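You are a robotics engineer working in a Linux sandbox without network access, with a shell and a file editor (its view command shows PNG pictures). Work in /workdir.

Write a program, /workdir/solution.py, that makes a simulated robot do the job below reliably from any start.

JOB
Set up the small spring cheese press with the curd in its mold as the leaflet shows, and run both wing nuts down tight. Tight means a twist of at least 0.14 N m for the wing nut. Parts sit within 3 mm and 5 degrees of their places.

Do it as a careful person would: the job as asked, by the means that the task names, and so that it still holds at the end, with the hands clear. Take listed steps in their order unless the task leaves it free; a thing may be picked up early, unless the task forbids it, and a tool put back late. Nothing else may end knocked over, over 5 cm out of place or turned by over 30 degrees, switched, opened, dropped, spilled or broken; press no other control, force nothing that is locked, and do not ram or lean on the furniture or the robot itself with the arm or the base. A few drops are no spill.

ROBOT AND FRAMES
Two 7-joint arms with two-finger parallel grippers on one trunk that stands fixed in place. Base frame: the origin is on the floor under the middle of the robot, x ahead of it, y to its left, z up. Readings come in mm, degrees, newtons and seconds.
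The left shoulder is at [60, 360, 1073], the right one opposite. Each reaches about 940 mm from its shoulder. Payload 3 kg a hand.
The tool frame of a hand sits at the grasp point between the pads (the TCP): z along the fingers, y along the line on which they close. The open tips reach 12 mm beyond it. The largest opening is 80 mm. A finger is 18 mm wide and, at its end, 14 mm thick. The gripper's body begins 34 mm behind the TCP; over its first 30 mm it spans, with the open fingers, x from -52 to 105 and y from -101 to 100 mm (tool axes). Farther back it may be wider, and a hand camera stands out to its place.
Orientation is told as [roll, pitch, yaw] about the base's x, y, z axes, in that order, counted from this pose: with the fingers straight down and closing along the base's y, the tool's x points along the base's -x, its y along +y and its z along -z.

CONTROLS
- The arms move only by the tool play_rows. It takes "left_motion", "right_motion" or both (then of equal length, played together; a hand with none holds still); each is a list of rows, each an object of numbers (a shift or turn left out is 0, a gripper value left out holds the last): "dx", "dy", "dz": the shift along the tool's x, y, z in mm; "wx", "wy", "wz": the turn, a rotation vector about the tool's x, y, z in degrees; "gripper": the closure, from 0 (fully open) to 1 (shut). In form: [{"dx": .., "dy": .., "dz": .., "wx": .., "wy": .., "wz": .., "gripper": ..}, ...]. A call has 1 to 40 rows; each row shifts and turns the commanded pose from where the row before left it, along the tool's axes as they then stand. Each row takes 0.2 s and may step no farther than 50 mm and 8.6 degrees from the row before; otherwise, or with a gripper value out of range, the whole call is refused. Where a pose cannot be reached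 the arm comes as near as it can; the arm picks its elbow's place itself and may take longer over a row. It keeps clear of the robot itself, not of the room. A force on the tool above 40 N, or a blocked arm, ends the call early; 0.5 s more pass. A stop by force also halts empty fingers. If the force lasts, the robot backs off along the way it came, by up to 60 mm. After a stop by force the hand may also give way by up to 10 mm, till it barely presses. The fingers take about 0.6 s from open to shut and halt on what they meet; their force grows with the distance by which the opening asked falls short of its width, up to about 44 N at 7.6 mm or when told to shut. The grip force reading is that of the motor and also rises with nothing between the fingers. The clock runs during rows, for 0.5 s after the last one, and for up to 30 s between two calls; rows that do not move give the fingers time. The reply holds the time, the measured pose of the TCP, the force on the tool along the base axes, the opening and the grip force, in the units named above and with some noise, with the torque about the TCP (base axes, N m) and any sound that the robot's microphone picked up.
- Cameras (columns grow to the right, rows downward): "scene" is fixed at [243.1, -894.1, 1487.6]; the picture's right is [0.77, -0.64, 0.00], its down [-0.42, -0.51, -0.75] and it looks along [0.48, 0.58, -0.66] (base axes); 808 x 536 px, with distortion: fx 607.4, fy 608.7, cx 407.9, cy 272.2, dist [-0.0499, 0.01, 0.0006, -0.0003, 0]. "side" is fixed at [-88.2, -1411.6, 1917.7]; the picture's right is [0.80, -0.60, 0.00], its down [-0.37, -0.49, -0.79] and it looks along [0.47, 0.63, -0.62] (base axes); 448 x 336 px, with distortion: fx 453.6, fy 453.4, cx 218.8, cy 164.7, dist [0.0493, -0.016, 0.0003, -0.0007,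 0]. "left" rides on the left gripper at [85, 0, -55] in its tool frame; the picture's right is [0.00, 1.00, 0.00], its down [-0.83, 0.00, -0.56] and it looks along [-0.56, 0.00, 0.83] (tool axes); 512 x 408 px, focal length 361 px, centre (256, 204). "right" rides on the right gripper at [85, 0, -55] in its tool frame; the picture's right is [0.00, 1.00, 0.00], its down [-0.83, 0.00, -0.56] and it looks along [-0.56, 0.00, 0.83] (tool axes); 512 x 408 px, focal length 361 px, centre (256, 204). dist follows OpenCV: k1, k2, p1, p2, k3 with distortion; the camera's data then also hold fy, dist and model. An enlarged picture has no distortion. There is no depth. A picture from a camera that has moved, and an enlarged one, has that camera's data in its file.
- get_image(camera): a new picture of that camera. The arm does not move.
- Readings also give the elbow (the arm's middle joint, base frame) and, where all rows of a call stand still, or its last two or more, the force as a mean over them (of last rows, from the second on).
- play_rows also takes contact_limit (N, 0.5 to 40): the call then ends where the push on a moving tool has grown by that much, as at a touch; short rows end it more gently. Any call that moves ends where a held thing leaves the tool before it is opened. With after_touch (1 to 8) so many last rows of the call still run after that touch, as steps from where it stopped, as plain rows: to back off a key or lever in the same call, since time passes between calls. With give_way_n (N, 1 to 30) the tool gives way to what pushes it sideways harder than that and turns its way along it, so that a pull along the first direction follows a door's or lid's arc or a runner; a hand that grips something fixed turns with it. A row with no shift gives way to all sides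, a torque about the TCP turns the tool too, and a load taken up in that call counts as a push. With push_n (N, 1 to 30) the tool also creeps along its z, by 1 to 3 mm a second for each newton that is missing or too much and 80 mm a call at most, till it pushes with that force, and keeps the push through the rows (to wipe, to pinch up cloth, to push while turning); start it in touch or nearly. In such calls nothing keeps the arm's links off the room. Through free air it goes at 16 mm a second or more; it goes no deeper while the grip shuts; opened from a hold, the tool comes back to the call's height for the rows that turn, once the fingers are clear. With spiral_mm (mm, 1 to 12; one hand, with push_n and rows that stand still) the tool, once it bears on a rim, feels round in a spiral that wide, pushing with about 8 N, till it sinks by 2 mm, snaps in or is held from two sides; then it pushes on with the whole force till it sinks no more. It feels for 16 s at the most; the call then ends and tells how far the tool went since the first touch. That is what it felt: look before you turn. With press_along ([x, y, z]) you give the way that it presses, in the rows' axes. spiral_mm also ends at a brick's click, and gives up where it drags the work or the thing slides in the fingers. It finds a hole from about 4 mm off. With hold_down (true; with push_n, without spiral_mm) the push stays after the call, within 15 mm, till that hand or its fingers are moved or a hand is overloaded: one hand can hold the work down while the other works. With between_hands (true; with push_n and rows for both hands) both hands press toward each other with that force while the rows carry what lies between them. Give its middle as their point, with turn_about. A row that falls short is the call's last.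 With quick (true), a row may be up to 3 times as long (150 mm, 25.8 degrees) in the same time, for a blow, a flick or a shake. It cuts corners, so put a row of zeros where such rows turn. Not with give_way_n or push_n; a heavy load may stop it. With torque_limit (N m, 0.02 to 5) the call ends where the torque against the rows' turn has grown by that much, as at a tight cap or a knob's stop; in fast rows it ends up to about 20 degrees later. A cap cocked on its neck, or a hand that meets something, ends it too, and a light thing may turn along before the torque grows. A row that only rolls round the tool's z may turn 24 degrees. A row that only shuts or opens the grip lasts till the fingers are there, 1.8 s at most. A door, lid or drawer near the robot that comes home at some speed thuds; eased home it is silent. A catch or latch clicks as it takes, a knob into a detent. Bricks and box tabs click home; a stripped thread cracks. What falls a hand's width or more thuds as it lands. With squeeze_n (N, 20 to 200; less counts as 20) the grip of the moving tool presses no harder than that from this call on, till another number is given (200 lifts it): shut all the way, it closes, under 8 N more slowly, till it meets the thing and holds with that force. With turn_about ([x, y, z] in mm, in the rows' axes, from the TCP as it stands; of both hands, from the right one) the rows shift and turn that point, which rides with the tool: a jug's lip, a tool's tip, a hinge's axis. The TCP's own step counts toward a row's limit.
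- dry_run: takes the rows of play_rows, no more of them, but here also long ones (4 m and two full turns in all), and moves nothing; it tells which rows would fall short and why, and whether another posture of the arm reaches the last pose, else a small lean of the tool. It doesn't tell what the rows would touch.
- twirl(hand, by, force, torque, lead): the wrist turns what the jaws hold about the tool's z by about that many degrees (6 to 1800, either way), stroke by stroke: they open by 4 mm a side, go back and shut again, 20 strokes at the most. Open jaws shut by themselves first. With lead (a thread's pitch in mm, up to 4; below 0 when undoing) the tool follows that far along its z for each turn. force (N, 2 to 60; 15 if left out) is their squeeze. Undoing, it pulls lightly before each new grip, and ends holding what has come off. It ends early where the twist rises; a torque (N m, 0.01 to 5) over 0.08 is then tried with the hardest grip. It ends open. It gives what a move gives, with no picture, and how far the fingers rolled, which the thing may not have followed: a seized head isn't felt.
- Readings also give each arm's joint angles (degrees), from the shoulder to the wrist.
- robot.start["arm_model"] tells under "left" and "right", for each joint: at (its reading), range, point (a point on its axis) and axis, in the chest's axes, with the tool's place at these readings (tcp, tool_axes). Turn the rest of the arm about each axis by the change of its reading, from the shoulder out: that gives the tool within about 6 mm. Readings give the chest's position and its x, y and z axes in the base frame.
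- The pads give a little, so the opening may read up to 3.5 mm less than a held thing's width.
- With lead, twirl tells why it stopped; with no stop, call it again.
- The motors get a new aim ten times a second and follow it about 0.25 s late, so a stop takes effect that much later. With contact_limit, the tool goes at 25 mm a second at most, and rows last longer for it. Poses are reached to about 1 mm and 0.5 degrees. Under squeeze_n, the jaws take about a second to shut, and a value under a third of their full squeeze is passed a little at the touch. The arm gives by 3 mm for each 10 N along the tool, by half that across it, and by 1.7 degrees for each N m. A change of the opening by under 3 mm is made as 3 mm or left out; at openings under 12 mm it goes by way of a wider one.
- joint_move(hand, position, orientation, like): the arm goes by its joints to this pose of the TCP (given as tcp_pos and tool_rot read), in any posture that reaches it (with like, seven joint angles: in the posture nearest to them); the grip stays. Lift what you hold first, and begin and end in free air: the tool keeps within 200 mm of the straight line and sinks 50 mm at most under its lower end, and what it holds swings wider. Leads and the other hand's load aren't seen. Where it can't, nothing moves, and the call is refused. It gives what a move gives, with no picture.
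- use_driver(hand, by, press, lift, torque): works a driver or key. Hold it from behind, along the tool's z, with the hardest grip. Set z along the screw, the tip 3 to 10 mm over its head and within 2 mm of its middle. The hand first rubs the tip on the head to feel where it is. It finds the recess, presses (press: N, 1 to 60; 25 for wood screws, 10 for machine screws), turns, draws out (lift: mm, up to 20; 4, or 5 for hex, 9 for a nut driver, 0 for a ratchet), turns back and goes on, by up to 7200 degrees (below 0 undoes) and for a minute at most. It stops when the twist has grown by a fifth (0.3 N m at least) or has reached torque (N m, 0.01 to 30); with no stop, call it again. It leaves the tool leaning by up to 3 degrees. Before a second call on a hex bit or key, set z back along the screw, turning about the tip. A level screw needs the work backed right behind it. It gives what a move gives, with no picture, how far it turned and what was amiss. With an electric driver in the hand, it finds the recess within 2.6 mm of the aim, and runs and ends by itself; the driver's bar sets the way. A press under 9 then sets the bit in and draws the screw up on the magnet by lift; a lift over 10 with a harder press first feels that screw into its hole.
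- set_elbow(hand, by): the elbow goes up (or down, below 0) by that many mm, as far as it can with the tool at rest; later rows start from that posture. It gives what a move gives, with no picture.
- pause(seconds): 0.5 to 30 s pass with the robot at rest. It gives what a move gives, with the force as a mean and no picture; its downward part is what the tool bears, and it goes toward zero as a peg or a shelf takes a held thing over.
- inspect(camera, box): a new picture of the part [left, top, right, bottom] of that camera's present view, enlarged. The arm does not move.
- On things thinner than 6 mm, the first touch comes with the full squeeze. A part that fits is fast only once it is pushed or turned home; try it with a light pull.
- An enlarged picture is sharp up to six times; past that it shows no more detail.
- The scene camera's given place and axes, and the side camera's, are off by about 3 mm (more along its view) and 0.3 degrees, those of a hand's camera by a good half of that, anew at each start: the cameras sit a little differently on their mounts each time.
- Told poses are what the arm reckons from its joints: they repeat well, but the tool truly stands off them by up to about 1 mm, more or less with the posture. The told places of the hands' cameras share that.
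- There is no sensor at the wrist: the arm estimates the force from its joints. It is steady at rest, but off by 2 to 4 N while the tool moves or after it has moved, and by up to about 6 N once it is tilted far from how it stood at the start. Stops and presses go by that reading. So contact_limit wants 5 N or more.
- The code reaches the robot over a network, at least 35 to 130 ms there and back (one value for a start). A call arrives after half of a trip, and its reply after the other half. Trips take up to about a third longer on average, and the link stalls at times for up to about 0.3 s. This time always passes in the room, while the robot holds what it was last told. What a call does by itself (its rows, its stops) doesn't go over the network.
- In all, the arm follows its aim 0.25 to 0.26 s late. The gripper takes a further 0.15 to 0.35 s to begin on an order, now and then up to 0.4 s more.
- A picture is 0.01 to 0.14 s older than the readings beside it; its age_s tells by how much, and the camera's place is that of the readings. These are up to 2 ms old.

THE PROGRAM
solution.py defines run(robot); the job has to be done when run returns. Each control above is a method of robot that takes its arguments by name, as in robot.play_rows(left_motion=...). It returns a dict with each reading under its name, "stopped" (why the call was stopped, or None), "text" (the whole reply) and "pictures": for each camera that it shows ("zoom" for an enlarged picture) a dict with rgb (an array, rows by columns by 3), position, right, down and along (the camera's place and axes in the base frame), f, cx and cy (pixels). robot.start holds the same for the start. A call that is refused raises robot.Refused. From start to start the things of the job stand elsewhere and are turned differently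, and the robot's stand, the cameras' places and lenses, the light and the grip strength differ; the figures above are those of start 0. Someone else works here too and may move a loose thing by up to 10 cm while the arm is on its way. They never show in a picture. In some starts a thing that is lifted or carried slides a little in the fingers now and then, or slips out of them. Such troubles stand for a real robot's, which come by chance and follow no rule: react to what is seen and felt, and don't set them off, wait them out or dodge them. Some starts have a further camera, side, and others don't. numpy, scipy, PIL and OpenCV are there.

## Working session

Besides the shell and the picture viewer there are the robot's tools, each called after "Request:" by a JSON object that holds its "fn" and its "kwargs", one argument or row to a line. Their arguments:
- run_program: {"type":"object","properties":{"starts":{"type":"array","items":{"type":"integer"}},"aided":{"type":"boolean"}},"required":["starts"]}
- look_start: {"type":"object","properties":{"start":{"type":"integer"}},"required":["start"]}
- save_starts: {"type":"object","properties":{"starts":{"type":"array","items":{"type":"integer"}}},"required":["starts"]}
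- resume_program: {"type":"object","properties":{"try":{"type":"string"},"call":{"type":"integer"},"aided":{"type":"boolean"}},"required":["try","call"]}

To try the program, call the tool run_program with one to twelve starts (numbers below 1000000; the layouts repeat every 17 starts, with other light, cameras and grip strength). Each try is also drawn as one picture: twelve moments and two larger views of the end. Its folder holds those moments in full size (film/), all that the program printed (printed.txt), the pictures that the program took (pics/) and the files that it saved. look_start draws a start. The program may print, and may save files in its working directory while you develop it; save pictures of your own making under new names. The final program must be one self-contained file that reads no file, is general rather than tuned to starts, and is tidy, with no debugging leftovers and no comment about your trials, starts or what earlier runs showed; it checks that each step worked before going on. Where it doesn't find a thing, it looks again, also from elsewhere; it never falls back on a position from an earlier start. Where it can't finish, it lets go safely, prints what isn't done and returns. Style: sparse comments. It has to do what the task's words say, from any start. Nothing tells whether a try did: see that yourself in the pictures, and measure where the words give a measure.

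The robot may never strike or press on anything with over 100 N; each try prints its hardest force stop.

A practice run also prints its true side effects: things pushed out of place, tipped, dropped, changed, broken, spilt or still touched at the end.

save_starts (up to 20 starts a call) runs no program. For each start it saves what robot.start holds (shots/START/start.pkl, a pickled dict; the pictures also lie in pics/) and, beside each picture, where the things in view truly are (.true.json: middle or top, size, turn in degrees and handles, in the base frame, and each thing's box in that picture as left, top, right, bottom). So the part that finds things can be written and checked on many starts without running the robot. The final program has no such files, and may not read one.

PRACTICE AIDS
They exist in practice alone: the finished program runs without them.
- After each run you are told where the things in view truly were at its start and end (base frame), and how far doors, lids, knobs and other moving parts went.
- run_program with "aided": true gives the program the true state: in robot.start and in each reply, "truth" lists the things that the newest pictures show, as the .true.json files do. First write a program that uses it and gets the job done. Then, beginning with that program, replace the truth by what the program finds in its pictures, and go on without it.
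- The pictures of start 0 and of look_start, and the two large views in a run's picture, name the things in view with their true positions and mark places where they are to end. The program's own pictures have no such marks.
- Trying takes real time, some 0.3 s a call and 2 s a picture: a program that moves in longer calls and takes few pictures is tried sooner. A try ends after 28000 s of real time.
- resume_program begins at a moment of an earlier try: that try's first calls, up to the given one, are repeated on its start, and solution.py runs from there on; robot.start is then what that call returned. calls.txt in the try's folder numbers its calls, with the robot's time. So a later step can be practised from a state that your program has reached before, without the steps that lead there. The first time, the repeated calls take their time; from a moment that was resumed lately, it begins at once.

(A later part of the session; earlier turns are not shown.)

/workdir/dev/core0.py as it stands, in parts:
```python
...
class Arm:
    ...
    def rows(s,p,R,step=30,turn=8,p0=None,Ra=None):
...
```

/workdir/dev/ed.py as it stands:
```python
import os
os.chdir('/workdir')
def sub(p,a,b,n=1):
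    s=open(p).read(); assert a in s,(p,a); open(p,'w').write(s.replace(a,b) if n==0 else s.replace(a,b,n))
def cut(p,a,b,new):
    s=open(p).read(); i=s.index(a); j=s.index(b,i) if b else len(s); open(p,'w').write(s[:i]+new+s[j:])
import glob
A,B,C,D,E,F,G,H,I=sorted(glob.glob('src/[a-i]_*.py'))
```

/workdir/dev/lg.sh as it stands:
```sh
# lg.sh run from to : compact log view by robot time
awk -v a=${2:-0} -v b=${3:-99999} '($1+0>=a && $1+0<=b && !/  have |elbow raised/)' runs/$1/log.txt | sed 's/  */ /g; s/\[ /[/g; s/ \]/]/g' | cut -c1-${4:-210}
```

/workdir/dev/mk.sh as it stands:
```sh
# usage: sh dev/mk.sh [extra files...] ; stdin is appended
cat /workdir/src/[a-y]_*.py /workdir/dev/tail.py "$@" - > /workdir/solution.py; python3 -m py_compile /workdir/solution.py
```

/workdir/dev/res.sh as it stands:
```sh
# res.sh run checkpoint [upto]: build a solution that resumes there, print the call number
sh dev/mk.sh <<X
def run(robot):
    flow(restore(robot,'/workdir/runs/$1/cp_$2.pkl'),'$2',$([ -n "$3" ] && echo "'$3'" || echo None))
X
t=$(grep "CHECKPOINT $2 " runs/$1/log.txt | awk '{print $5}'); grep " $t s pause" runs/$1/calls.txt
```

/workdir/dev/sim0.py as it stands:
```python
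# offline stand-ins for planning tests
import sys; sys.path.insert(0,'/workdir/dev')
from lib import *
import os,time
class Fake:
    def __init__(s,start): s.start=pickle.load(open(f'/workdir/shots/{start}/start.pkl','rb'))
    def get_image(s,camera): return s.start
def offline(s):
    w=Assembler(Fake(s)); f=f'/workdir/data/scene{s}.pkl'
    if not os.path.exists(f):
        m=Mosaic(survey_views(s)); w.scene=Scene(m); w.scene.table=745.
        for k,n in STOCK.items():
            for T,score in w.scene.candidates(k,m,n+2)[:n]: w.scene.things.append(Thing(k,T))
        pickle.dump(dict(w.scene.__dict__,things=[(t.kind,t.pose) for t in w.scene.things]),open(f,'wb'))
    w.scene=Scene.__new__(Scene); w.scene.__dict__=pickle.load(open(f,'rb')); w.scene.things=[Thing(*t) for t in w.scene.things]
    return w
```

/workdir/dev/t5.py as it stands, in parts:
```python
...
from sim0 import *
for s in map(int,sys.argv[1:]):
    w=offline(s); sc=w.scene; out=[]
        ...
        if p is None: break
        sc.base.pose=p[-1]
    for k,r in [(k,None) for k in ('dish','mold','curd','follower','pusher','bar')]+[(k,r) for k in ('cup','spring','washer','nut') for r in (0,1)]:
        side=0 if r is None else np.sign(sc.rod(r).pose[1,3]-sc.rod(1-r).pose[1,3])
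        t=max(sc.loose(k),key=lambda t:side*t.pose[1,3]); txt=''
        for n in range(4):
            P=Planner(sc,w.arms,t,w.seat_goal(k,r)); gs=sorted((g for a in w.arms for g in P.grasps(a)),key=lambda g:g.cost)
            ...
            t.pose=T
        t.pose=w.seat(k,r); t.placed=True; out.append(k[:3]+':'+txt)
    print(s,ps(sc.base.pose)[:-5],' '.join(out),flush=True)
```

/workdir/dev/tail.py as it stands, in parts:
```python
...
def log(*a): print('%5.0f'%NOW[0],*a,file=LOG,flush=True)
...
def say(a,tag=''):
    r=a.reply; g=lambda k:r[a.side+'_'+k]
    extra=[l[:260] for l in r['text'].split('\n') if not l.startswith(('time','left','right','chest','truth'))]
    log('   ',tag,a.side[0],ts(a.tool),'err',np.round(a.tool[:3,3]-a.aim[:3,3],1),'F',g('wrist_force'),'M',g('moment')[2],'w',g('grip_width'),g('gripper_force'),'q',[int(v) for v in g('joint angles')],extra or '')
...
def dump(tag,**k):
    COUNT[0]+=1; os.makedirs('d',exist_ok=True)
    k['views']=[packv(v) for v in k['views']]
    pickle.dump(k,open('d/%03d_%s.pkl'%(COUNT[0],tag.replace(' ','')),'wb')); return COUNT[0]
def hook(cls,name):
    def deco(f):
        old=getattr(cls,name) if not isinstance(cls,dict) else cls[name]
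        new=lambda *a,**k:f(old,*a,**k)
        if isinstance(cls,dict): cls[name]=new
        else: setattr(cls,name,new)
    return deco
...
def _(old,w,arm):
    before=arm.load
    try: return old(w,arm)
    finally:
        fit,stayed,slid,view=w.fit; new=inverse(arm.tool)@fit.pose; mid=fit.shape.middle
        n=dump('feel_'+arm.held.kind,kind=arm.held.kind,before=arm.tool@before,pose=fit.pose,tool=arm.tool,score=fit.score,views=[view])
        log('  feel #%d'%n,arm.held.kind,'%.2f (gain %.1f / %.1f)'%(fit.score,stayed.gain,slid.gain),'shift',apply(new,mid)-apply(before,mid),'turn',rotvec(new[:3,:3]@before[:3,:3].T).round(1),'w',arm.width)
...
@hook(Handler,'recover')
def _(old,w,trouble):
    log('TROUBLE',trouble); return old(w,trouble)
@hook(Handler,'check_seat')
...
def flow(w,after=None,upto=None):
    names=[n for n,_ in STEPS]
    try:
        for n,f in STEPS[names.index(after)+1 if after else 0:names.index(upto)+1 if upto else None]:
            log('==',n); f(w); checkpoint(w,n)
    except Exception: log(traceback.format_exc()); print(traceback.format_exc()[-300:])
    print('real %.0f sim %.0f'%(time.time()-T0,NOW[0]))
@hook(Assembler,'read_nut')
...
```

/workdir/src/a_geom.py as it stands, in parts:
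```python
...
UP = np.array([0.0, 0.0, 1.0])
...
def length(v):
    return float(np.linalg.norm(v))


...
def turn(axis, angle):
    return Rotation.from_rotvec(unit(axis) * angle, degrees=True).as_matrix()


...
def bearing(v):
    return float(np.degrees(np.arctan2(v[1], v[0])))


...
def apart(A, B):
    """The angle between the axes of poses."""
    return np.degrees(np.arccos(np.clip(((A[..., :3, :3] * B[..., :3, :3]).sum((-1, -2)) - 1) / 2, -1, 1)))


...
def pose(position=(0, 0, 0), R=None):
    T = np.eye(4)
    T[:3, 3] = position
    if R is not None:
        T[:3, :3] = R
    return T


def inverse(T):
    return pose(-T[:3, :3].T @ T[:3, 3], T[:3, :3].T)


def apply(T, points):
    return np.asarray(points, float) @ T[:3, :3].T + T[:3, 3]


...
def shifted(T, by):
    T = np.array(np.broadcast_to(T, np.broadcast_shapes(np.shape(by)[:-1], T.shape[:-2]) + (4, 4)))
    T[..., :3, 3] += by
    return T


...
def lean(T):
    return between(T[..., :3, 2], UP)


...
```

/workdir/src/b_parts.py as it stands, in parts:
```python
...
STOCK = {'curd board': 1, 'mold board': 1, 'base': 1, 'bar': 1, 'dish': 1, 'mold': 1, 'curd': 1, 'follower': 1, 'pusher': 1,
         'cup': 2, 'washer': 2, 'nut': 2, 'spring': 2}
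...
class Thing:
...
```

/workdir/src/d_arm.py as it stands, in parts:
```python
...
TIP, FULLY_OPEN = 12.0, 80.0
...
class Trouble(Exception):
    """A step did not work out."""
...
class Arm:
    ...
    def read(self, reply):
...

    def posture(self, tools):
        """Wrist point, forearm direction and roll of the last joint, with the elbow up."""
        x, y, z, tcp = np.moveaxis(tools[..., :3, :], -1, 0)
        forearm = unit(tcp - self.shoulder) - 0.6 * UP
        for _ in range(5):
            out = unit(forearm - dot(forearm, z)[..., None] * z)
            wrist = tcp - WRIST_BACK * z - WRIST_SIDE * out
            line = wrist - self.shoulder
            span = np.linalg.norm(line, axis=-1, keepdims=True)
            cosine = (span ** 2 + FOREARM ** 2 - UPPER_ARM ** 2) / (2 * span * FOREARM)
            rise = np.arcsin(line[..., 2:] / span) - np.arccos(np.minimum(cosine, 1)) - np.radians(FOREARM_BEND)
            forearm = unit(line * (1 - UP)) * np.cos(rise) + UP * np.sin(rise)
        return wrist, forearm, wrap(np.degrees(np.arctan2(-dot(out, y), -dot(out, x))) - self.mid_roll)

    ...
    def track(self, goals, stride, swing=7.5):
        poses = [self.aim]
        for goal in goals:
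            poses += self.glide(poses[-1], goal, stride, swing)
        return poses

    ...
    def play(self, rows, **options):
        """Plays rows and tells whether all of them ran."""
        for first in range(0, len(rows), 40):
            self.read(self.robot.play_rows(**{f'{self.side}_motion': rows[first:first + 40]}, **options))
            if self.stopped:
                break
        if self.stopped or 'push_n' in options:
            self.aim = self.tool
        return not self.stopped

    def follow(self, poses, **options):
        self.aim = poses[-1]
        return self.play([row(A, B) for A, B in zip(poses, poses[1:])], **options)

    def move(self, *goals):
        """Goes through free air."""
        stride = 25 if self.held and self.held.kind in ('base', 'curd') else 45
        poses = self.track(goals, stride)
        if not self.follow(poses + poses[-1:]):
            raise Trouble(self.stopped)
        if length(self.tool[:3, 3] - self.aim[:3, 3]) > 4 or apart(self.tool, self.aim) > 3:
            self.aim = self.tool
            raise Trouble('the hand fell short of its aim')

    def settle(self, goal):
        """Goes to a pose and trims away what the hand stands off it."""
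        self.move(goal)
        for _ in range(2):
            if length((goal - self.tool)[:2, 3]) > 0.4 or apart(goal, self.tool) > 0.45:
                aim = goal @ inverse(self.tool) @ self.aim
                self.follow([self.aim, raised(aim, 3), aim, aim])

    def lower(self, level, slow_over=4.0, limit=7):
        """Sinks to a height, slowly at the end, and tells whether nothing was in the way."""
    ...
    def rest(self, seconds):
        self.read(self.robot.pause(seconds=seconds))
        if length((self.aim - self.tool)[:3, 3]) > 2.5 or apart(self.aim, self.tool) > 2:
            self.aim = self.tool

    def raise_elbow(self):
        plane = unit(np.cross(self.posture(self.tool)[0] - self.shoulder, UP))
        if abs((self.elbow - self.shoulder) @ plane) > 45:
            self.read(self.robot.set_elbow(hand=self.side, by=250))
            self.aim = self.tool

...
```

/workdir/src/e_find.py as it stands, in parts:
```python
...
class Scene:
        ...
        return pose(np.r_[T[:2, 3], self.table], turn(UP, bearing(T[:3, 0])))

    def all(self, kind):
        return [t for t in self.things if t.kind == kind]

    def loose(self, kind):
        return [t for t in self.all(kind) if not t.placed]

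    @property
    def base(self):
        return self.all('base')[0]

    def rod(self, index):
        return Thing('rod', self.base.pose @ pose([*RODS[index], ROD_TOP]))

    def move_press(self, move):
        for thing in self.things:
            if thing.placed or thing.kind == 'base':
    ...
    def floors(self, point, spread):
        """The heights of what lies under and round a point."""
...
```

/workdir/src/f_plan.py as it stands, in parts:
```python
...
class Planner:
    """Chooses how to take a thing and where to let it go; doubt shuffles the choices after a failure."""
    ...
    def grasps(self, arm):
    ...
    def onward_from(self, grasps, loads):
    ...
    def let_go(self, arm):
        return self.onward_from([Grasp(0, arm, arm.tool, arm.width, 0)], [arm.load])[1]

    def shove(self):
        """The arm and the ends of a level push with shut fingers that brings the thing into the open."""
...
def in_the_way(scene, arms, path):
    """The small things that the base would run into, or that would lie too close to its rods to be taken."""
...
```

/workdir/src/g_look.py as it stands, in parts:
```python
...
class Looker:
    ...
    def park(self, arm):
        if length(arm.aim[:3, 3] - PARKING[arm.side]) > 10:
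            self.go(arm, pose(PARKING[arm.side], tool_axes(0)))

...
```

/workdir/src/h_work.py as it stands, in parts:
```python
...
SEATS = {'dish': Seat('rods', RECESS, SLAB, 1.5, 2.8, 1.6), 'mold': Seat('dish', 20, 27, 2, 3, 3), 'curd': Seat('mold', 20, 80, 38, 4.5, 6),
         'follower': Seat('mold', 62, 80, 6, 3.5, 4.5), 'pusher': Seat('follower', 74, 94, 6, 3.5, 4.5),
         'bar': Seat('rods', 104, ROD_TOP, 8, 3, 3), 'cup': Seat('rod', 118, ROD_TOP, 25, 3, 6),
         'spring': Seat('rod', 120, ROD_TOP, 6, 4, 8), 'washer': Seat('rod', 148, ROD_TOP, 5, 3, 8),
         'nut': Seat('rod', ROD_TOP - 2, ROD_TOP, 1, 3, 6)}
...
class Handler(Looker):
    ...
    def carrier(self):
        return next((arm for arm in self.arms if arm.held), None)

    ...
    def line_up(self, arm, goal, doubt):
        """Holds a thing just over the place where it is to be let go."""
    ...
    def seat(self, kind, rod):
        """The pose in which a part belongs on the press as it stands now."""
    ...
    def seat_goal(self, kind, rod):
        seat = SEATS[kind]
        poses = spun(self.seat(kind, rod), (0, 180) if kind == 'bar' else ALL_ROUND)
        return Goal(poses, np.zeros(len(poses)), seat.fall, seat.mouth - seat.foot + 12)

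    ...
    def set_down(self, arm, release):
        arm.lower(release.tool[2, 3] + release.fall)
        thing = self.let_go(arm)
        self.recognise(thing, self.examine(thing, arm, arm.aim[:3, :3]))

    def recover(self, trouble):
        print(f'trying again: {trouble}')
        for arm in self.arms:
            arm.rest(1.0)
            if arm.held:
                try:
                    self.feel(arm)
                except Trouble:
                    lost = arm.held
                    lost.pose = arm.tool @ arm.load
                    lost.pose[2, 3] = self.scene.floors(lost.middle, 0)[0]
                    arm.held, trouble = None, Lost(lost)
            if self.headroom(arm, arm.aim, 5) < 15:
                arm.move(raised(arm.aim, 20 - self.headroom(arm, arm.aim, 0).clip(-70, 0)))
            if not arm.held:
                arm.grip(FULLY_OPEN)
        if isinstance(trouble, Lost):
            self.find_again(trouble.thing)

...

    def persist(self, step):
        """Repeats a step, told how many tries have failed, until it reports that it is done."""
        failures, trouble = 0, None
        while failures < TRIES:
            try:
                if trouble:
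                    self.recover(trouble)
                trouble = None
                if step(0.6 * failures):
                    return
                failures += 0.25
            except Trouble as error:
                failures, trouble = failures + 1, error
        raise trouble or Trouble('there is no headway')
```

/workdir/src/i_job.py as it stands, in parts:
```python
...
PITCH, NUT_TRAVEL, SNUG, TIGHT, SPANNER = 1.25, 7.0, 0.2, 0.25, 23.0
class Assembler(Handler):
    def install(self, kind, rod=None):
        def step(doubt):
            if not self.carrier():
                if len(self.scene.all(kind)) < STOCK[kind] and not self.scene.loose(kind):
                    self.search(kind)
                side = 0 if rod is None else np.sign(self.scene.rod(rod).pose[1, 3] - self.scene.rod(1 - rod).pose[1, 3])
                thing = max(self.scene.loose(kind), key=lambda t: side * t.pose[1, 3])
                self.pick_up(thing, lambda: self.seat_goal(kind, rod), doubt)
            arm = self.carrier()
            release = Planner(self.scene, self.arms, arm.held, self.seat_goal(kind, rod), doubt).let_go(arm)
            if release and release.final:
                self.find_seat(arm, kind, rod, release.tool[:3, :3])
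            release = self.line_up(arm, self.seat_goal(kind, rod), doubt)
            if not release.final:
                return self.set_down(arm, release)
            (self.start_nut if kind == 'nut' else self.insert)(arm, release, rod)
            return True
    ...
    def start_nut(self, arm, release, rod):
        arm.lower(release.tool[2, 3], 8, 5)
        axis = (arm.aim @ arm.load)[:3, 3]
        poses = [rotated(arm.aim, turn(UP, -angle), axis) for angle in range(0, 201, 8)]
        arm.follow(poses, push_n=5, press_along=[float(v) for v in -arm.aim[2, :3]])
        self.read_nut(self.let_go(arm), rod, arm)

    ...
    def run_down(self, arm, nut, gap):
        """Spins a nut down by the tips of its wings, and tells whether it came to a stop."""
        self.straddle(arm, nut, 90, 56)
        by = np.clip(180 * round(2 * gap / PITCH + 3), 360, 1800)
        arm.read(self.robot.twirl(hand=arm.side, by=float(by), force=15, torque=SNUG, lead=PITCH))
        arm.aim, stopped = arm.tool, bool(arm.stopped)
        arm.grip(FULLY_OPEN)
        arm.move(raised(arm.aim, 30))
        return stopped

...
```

```bash
cd /workdir; sh dev/lg.sh 024_start2 1040 1095 260 | sed 's/ q \[/ q[/' | cut -c1-230 | head -24; grep -n "" runs/024_start2/calls.txt | awk '$2>1043 && $2<1056' | cut -c1-60
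```

```text
 1040 lowered True 1.8 over the level F [1.6 -0.7 0.3]
 1046 TURN 200 sank 2.4 M 0.03 F [0.5 -1. 5.6] w 37.8 18.1 None
 1048 grip 46.8 r [772.8 -150.9 919.9] y-35 s4.8 err [0. 0. 0.1] F [-0.1, 0.5, -0.4] M 0.03 w 46.8 0.0 q[30, 43, -18, 79, 10, 55, 46] 
 1051 TROUBLE the hand fell short of its aim
 1057 plan nut n34 right grasp 0.8 [773. -151.1 920.8] y-35 s0.9 open 52 -> final 0.3 [773.4 -151.3 921.4] y165 s0.0 fall 0.0 lean 0 0.0s
 1060 recognise #16 nut 0.55 [773.5 -151.7 904.4] y56 l0.9 mid [773.4 -151.5 914.7] moved [0.3 -0.4 1.5]
 1060 plan nut n35 right grasp 0.8 [773.4 -151.4 922.4] y-34 s0.9 open 52 -> final 0.5 [773.4 -151.3 921.4] y165 s0.0 fall 0.0 lean 0 0.0s
 1063 confirm moved [-0.04 0.01 0.]
 1066 grip 52.5 r [773.6 -150.6 970.9] y-34 s0.9 err [0.3 0.9 0.7] F [-0.5, -0.2, -1.1] M 0.09 w 51.6 0.0 q[27, 42, -16, 72, 10, 66, 45] 
 1070 lowered True 0.4 over the level F [-0.7 -0.2 -0.3]
 1072 grip 0.0 r [773.1 -151.4 922.9] y-34 s0.9 err [-0.2 0.6 0.8] F [-0.6, 0.0, -0.2] M 0.07 w 38.1 17.5 q[27, 45, -15, 74, 11, 61, 45] 
 1074 feel #18 nut 0.69 (gain 5.5 / 5.4) shift [0.45 0.2 1.55] turn [-6.2 -5.2 0.4] w 37.8
 1074 plan nut n1 right grasp 0.0 [773.8 -151.3 947.7] y-35 s1.0 open 0 -> final 2.0 [772.1 -151.8 923.3] y165 s8.0 fall 0.0 lean 0 0.0s
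 1081 TROUBLE the hand fell short of its aim
 1085 feel #19 nut 0.76 (gain 5.7 / 5.9) shift [0.6 -0.28 3.02] turn [7.8 4.7 4.1] w 37.5
 1085 plan nut n1 right grasp 0.0 [731.5 -102.3 956.8] y165 s8.1 open 0 -> final 1.0 [772.7 -150.6 926.4] y154 s1.9 fall 0.0 lean 0 0.0s
 1089 guide #20 rod 0.26 [766.9 -147.3 905.5] y15 l0.1 moved [-6.5 4.01 0.07]
 1089 plan nut n1 right grasp 0.0 [728.5 -174.8 937.7] y154 s1.8 open 0 -> final 1.0 [766.2 -146.6 926.5] y154 s1.9 fall 0.0 lean 0 0.0s
 1090 STOP r [754.9 -155.5 935.] y154 s1.7 err [-11.3 -8.9 -5.5] F [-0.9, -0.6, -1.1] M 0.07 w 21.6 0.2 q[4, 40, 16, 80, -13, 61, -130] ['stopped in row 3 (right hand): the held thing left the tool; the commanded pose is now the m
 1090 TROUBLE stopped in row 3 (right hand): the held thing left the tool; the commanded pose is now the measured one
 1094 Traceback (most recent call last):
954:954 1045.8 s play_rows
955:955 1047.7 s play_rows
956:956 1048.8 s play_rows
957:957 1050.0 s play_rows
958:958 1050.2 s dry_run
959:959 1051.3 s play_rows
960:960 1052.9 s pause
961:961 1053.7 s play_rows
962:962 1055.2 s pause
```

```bash
cd /workdir; python3 - <<'E'
exec(open('/workdir/dev/ed.py').read())
cut(D,"        poses = self.track(goals, stride)\n        if not self.follow","    def settle(",'''        for way in (goals, goals[-1:]):
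            poses = self.track(way, stride)
            if not self.follow(poses + poses[-1:]):
                raise Trouble(self.stopped)
            miss = max(length(self.tool[:3, 3] - self.aim[:3, 3]) / 4, apart(self.tool, self.aim) / 3)
            if miss < 1:
                return
            self.aim = self.tool
            if miss > 4:
                break
        raise Trouble('the hand fell short of its aim')

''')
sub(D,"""            self.read(self.robot.play_rows(**{f'{self.side}_motion': rows[first:first + 40]}, **options))
""","""            self.call('play_rows', **{f'{self.side}_motion': rows[first:first + 40]}, **options)
""")
sub(D,"    def posture(",'''    def call(self, control, **arguments):
        try:
            self.read(getattr(self.robot, control)(**arguments))
        except self.robot.Refused as refusal:
            self.aim = self.tool
            raise Trouble(str(refusal))

    def posture(''')
sub(D,"self.read(self.robot.pause(seconds=seconds))","self.call('pause', seconds=seconds)")
sub(D,"self.read(self.robot.set_elbow(hand=self.side, by=250))","self.call('set_elbow', hand=self.side, by=250)")
sub(I,"arm.read(self.robot.twirl(hand=arm.side, by=float(by), force=15, torque=SNUG, lead=PITCH))","arm.call('twirl', hand=arm.side, by=float(by), force=15, torque=SNUG, lead=PITCH)")
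sub(I,"""        arm.follow(poses, push_n=5, press_along=[float(v) for v in -arm.aim[2, :3]])
""","""        arm.held.placed = True
        arm.follow(poses, push_n=5, press_along=[float(v) for v in -arm.aim[2, :3]])
""")
sub(I,"""        def step(doubt):
            if not self.carrier():
                if len(self.scene.all(kind))""","""        def step(doubt):
            if self.scene.count_placed(kind) > (rod or 0):
                return True
            if not self.carrier():
                if len(self.scene.all(kind))""")
sub(E,"    @property\n    def base(self):","""    def count_placed(self, kind):
        return sum(t.placed for t in self.all(kind))

    @property
    def base(self):""")
open(I,'a').write('''
    def withdraw(self):
        """Puts down whatever is still held and takes both hands away."""
        def put_down(doubt):
            if self.carrier():
                self.set_down(self.carrier(), self.line_up(self.carrier(), None, doubt))
            return True

        def leave(doubt):
            for arm in self.arms:
                if arm.held:
                    arm.lower(self.scene.table + TIP)
                    self.let_go(arm)
                self.park(arm)
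            return True
        for step in (put_down, leave):
            try:
                self.persist(step, search=False)
            except Trouble as trouble:
                print(f'could not clear the hands: {trouble}')


def run(robot):
    worker = Assembler(robot)
    steps = [('find the parts', worker.look_round), ('draw the base within reach', worker.bring_base)]
    for kind in SEATS:
        rods = (0, 1) if STOCK[kind] == 2 else (None,)
        steps += [(f'put on a {kind}', functools.partial(worker.install, kind, rod)) for rod in rods]
    steps += [(f'tighten wing nut {rod + 1}', functools.partial(worker.tighten, rod)) for rod in (0, 1)]
    try:
        while steps:
            steps[0][1]()
            steps.pop(0)
    except Trouble as trouble:
        print(f'stopped, because {trouble}; not done: ' + ', '.join(name for name, _ in steps))
    else:
        print('the press is set up and both wing nuts are tight')
    worker.withdraw()
''')
sub(H,"    def persist(self, step):","    def persist(self, step, search=True):")
sub(H,"                    self.recover(trouble)\n","                    self.recover(trouble, search)\n")
sub(H,"    def recover(self, trouble):","    def recover(self, trouble, search):")
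sub(H,"        if isinstance(trouble, Lost):\n","        if search and isinstance(trouble, Lost):\n")
sub('dev/tail.py',"def _(old,w,trouble):\n    log('TROUBLE',trouble); return old(w,trouble)","def _(old,w,trouble,search):\n    log('TROUBLE',trouble); return old(w,trouble,search)")
sub('dev/tail.py',"""    before=arm.load
    try: return old(w,arm)
    finally:
        fit,stayed,slid,view=w.fit; new=inverse(arm.tool)@fit.pose; mid=fit.shape.middle
        n=dump(""","""    before=arm.load; w.fit=None
    try: return old(w,arm)
    finally:
      if w.fit:
        fit,stayed,slid,view=w.fit; new=inverse(arm.tool)@fit.pose; mid=fit.shape.middle
        n=dump(""")
sub('dev/tail.py',"    print('real %.0f sim","    w.withdraw(); print('real %.0f sim")
open('dev/tail.py','a').write('''@hook(Arm,'follow')
def _(old,a,poses,**k):
    r=old(a,poses,**k)
    if r and not k and (length(a.tool[:3,3]-a.aim[:3,3])>4 or apart(a.tool,a.aim)>3): say(a,'SHORT %.1f deg'%apart(a.tool,a.aim))
    return r
''')
sub('dev/t5.py',"        sc.base.pose=p[-1]\n","""        sc.reserved=[Thing('base',T) for T in p]
        for n in range(8):
            t=next(in_the_way(sc,w.arms,sc.reserved),None)
            if not t: break
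            out.append('('+t.kind[:3]+':'+carry(w,t,None)+')')
        sc.base.pose=p[-1]
    sc.reserved=[]
""")
cut('dev/t5.py',"; txt=''\n","        t.pose=w.seat(k,r)","; txt=carry(w,t,w.seat_goal(k,r))\n")
sub('dev/t5.py',"for s in map(","""def carry(w,t,goal):
        txt=''; sc=w.scene
        for n in range(5):
            P=Planner(sc,w.arms,t,goal); gs=sorted((g for a in w.arms for g in P.grasps(a)),key=lambda g:g.cost)
            g,rel=P.onward_from(gs,[inverse(g.tool)@t.pose for g in gs])
            if not g:
                sh=P.shove()
                if not sh: txt+='!!NONE(n%d)'%len(gs); break
                txt+='>'; t.pose=shifted(t.pose,(sh[3]-t.middle)*0.7); t.pose[2,3]+=sc.floors(t.middle,0)[0]-apply(t.pose,t.shape.corners)[:,2].min(); continue
            txt+='%s%.0f'%(g.arm.side[0],g.cost+rel.cost)
            if rel.final: break
            T=rel.tool@inverse(g.tool)@t.pose; txt+='~' if lean(T)>45 else '_'
            if lean(T)<45: T=pose(np.r_[apply(T,t.shape.middle)[:2],sc.floors(T[:3,3],0)[0]],turn(UP,bearing(T[:3,0])))
            t.pose=T
            if goal is None: break
        return txt
for s in map(""")
sub('dev/t5.py',"' '.join(out)","' '.join(o for o in out if len(o)>6)")
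E
sh dev/res.sh 024_start2 nut0; (python3 dev/t5.py 3 6 9 > /tmp/a.txt 2>&1 &  python3 dev/t5.py 10 15 0 > /tmp/b.txt 2>&1; wait); cat /tmp/a.txt /tmp/b.txt
```

```text
922 1001.4 s pause
3 [ 715.9 -178.3  745. ] y-40 (nut:r4~) (nut:r5_) dis:l4_r1 pus:r7_r1 nut:r4_r2 nut:r4~r5_r2
6 [ 710.7 -169.3  745. ] y-14 (nut:r3~) (nut:r4_) spr:l5~r6 nut:r4~r5_r2
9 [ 709.4 -177.   745. ] y-20 (nut:r7~) (nut:r5_) pus:r7_r1 nut:r5_r2 nut:>r5_r2
10 [ 709.1 -173.7  745. ] y-19 (nut:>r3~) (nut:l3~) (nut:r3~) (nut:l3~) (nut:r3~) (nut:l3~) (nut:r3~) (nut:l3~) nut:r3~r3~r3~r3~r3~ nut:r5_r2
15 [ 712.2 -187.   745. ] y-30 (nut:r5_) dis:>>!!NONE(n38) nut:r3_r1 nut:r5_r2
0 [ 733.5 -180.7  745. ] y-54 (nut:r5~) (nut:r5_) dis:l12_r2 fol:r6_r1 nut:r6_r2
```

```bash
cd /workdir; ls; wc -l src/*.py; cat src/i_job.py
```

```text
__pycache__
data
dev
pics
runs
shots
solution.py
src
start0
  243 src/a_geom.py
   85 src/b_parts.py
  159 src/c_fit.py
  236 src/d_arm.py
  279 src/e_find.py
  280 src/f_plan.py
  175 src/g_look.py
  233 src/h_work.py
  182 src/i_job.py
 1872 total


# ---------------------------------------------------------------- the job

# The thread, how far a nut runs down it, the twists (N m) for running down and for the last nip, and the jaws' gap as a spanner.
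PITCH, NUT_TRAVEL, SNUG, TIGHT, SPANNER = 1.25, 7.0, 0.2, 0.25, 23.0


class Assembler(Handler):
    def install(self, kind, rod=None):
        def step(doubt):
            if self.scene.count_placed(kind) > (rod or 0):
                return True
            if not self.carrier():
                if len(self.scene.all(kind)) < STOCK[kind] and not self.scene.loose(kind):
                    self.search(kind)
                side = 0 if rod is None else np.sign(self.scene.rod(rod).pose[1, 3] - self.scene.rod(1 - rod).pose[1, 3])
                thing = max(self.scene.loose(kind), key=lambda t: side * t.pose[1, 3])
                self.pick_up(thing, lambda: self.seat_goal(kind, rod), doubt)
            arm = self.carrier()
            release = Planner(self.scene, self.arms, arm.held, self.seat_goal(kind, rod), doubt).let_go(arm)
            if release and release.final:
                self.find_seat(arm, kind, rod, release.tool[:3, :3])
            release = self.line_up(arm, self.seat_goal(kind, rod), doubt)
            if not release.final:
                return self.set_down(arm, release)
            (self.start_nut if kind == 'nut' else self.insert)(arm, release, rod)
            return True
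        self.persist(step)

    def start_nut(self, arm, release, rod):
        arm.lower(release.tool[2, 3], 8, 5)
        axis = (arm.aim @ arm.load)[:3, 3]
        poses = [rotated(arm.aim, turn(UP, -angle), axis) for angle in range(0, 201, 8)]
        arm.held.placed = True
        arm.follow(poses, push_n=5, press_along=[float(v) for v in -arm.aim[2, :3]])
        self.read_nut(self.let_go(arm), rod, arm)

    def read_nut(self, nut, rod, arm):
        """Finds how a nut is turned on its rod, and tells how far it has yet to go down."""
        views, tip = self.examine(nut, arm, arm.aim[:3, :3]), self.scene.rod(rod).pose[:3, 3]
        starts = [pose(tip - depth * UP, turn(UP, yaw)) for depth in (0.5, 3.5, 6.5) for yaw in range(0, 180, 12)]
        nut.pose, score = identify('nut', starts, views, 1.2)
        nut.placed = score > SEEN and length((nut.middle - tip)[:2]) < 6
        if not nut.placed:
            raise Lost(nut)
        return nut.pose[2, 3] - tip[2] + NUT_TRAVEL

    def straddle(self, arm, nut, across, opening):
        """Lowers the open jaws plumb round a nut, turned by so much from the line of its wings."""
        tools = np.array([pose(np.r_[nut.middle[:2], nut.pose[2, 3] + 17], tool_axes(bearing(nut.pose[:3, 0]) + across + flip))
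                          for flip in (0, 180)])
        tool = tools[np.abs(arm.posture(tools)[2] - 40).argmin()]
        self.travel(arm, raised(tool, 35))
        arm.grip(opening)
        arm.settle(raised(tool, 22))
        if not arm.lower(tool[2, 3]) and arm.tool[2, 3] > tool[2, 3] + 3:
            raise Trouble('the fingers met the wings of the nut')

    def run_down(self, arm, nut, gap):
        """Spins a nut down by the tips of its wings, and tells whether it came to a stop."""
        self.straddle(arm, nut, 90, 56)
        by = np.clip(180 * round(2 * gap / PITCH + 3), 360, 1800)
        arm.call('twirl', hand=arm.side, by=float(by), force=15, torque=SNUG, lead=PITCH)
        arm.aim, stopped = arm.tool, bool(arm.stopped)
        arm.grip(FULLY_OPEN)
        arm.move(raised(arm.aim, 30))
        return stopped

    def nip(self, arm, nut, rod):
        """Bears on the wings with the edges of the pads till the twist is reached or the whole press turns with the nut."""
        self.straddle(arm, nut, -20, SPANNER)
        start = arm.tool

        def twist_on(degrees, step, **options):
            ran = arm.play([{'wz': step}] * round(degrees / step), **options)
            arm.aim = arm.tool
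            return ran
        reached = not twist_on(36, 2, torque_limit=TIGHT) and 'torque' in arm.stopped and apart(start, arm.tool) > 15
        if reached:
            twist_on(4, 2)
        twist_on(-20, -10)
        arm.grip(SPANNER + 12)
        arm.move(raised(arm.aim, 30))
        return abs(self.follow_press(rod)) > 1.5 or reached

    def follow_press(self, rod):
        """Tells by how much the press has turned about a rod."""
        bar, tip = self.scene.all('bar')[0], self.scene.rod(rod).pose[:3, 3]
        starts = [rotated(bar.pose, turn(UP, angle), tip) for angle in range(2, -20, -2)]
        T, score = identify('bar', starts, self.examine(bar), 2.0)
        if score < SEEN:
            raise Lost(self.scene.base)
        move = T @ inverse(bar.pose)
        turned = bearing(move[:3, 0])
        self.scene.move_press(shifted(rotated(pose(), turn(UP, turned), bar.middle), (apply(move, bar.middle) - bar.middle) * (1 - UP)))
        return turned

    def tighten(self, rod):
        nips_left = 0

        def step(doubt):
            nonlocal nips_left
            tip = self.scene.rod(rod).pose[:3, 3]
            nut = next((t for t in self.scene.all('nut') if t.placed and length(t.middle - tip) < 40), None)
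            if not nut:
                return self.install('nut', rod)
            arm = min(self.arms, key=lambda a: plumb_strain(a, tip) + length(a.tool[:3, 3] - tip) / 1000)
            gap = self.read_nut(nut, rod, arm)
            if nips_left and gap < 3:
                nips_left -= 1
                return self.nip(arm, nut, rod)
            nips_left = 3 * self.run_down(arm, nut, gap)
        self.persist(step)

    def haul(self, path, doubt):
        base = self.scene.base
        base.pose = path[0]
        arm = self.take(base, lambda: Goal(path[-1:], np.zeros(1), 1.0, 0), doubt)
        try:
            tools = list(path @ inverse(path[0]) @ arm.aim)
            if length((base.pose - path[0])[:3, 3]) > 10 or not arm.reaches(tools):
                raise Trouble('the base cannot be drawn that way')
            arm.move(*[raised(T, 2.5) for T in tools], tools[-1])
        finally:
            self.let_go(arm)
        self.recognise(base, self.examine(base))

    def bring_base(self):
        """Draws the base to where the arms reach all of it, clearing the way first."""
        scene = self.scene

        def step(doubt):
            if not self.carrier():
                path = best_haul(scene, self.arms, doubt)
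                scene.reserved = [] if path is None else [Thing('base', T) for T in path]
                if path is None:
                    return True
                thing = next(in_the_way(scene, self.arms, scene.reserved), None)
                if not thing:
                    return self.haul(path, doubt)
                self.pick_up(thing, lambda: None, doubt)
            self.set_down(self.carrier(), self.line_up(self.carrier(), None, doubt))
        self.persist(step)

    def withdraw(self):
        """Puts down whatever is still held and takes both hands away."""
        def put_down(doubt):
            if self.carrier():
                self.set_down(self.carrier(), self.line_up(self.carrier(), None, doubt))
            return True

        def leave(doubt):
            for arm in self.arms:
                if arm.held:
                    arm.lower(self.scene.table + TIP)
                    self.let_go(arm)
                self.park(arm)
            return True
        for step in (put_down, leave):
            try:
                self.persist(step, search=False)
            except Trouble as trouble:
                print(f'could not clear the hands: {trouble}')


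def run(robot):
    worker = Assembler(robot)
    steps = [('find the parts', worker.look_round), ('draw the base within reach', worker.bring_base)]
    for kind in SEATS:
        rods = (0, 1) if STOCK[kind] == 2 else (None,)
        steps += [(f'put on a {kind}', functools.partial(worker.install, kind, rod)) for rod in rods]
    steps += [(f'tighten wing nut {rod + 1}', functools.partial(worker.tighten, rod)) for rod in (0, 1)]
    try:
        while steps:
            steps[0][1]()
            steps.pop(0)
    except Trouble as trouble:
        print(f'stopped, because {trouble}; not done: ' + ', '.join(name for name, _ in steps))
    else:
        print('the press is set up and both wing nuts are tight')
    worker.withdraw()
```

Request:
{"fn": "resume_program", "kwargs": {
  "try": "024_start2",
  "call": 922
}}

```text
start 2: the program ran to its end; ended at 1572 s after 238 calls; force stops 0; side effects: none; picture: runs/025_start2/film.png
truly, at the start (base frame, mm): spring press base middle [864.0, -122.0, 825.0], turned -3.0 degrees; whey dish middle [841.0, 180.0, 768.0], turned 98.0 degrees; cheese mold middle [791.0, 50.0, 787.0], turned -72.0 degrees; drained curd middle [839.0, -385.0, 778.0], turned -90.0 degrees; maple follower middle [839.0, -470.0, 773.0], turned -90.0 degrees; walnut pusher middle [931.0, -421.0, 760.0], turned -154.0 degrees; oak crossbar middle [755.0, -465.0, 774.0], turned -90.0 degrees; spring cup middle [688.0, 175.0, 762.0], turned -85.0 degrees; press spring middle [629.0, 197.0, 759.0], turned -108.0 degrees; wide washer middle [699.0, 74.0, 766.0], turned -92.0 degrees; spring cup middle [707.0, -397.0, 762.0], turned 105.0 degrees; press spring middle [626.0, -416.0, 759.0], turned 121.0 degrees;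 wide washer middle [685.0, -495.0, 766.0], turned -90.0 degrees; wing nut middle [666.0, -78.0, 753.0], turned 86.0 degrees; wing nut middle [702.0, -624.0, 753.0], turned 65.0 degrees; cheese mold board middle [775.0, 101.0, 758.0], turned -92.0 degrees
truly, at the end (base frame, mm): spring press base middle [702.0, -157.0, 825.0], turned -4.0 degrees; whey dish middle [702.0, -159.0, 772.0], turned 95.0 degrees; cheese mold middle [701.0, -159.0, 795.0], turned -133.0 degrees; maple follower middle [700.0, -159.0, 823.0], turned -93.0 degrees; walnut pusher middle [700.0, -159.0, 834.0], turned -37.0 degrees; oak crossbar middle [702.0, -157.0, 856.0], turned -4.0 degrees; spring cup middle [777.0, -163.0, 868.0], turned -163.0 degrees; press spring middle [778.0, -162.0, 880.0], turned 108.0 degrees; wide washer middle [777.0, -163.0, 895.0], turned -95.0 degrees; spring cup middle [627.0, -152.0, 868.0], turned 17.0 degrees; press spring middle [627.0, -151.0, 880.0], turned -133.0 degrees; wide washer middle [628.0, -152.0, 895.0], turned -107.0 degrees; wing nut middle [777.0, -162.0, 908.0], turned 107.0 degrees; wing nut middle [627.0, -153.0, 908.0], turned 107.0 degrees
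real 1076 sim 1572
```

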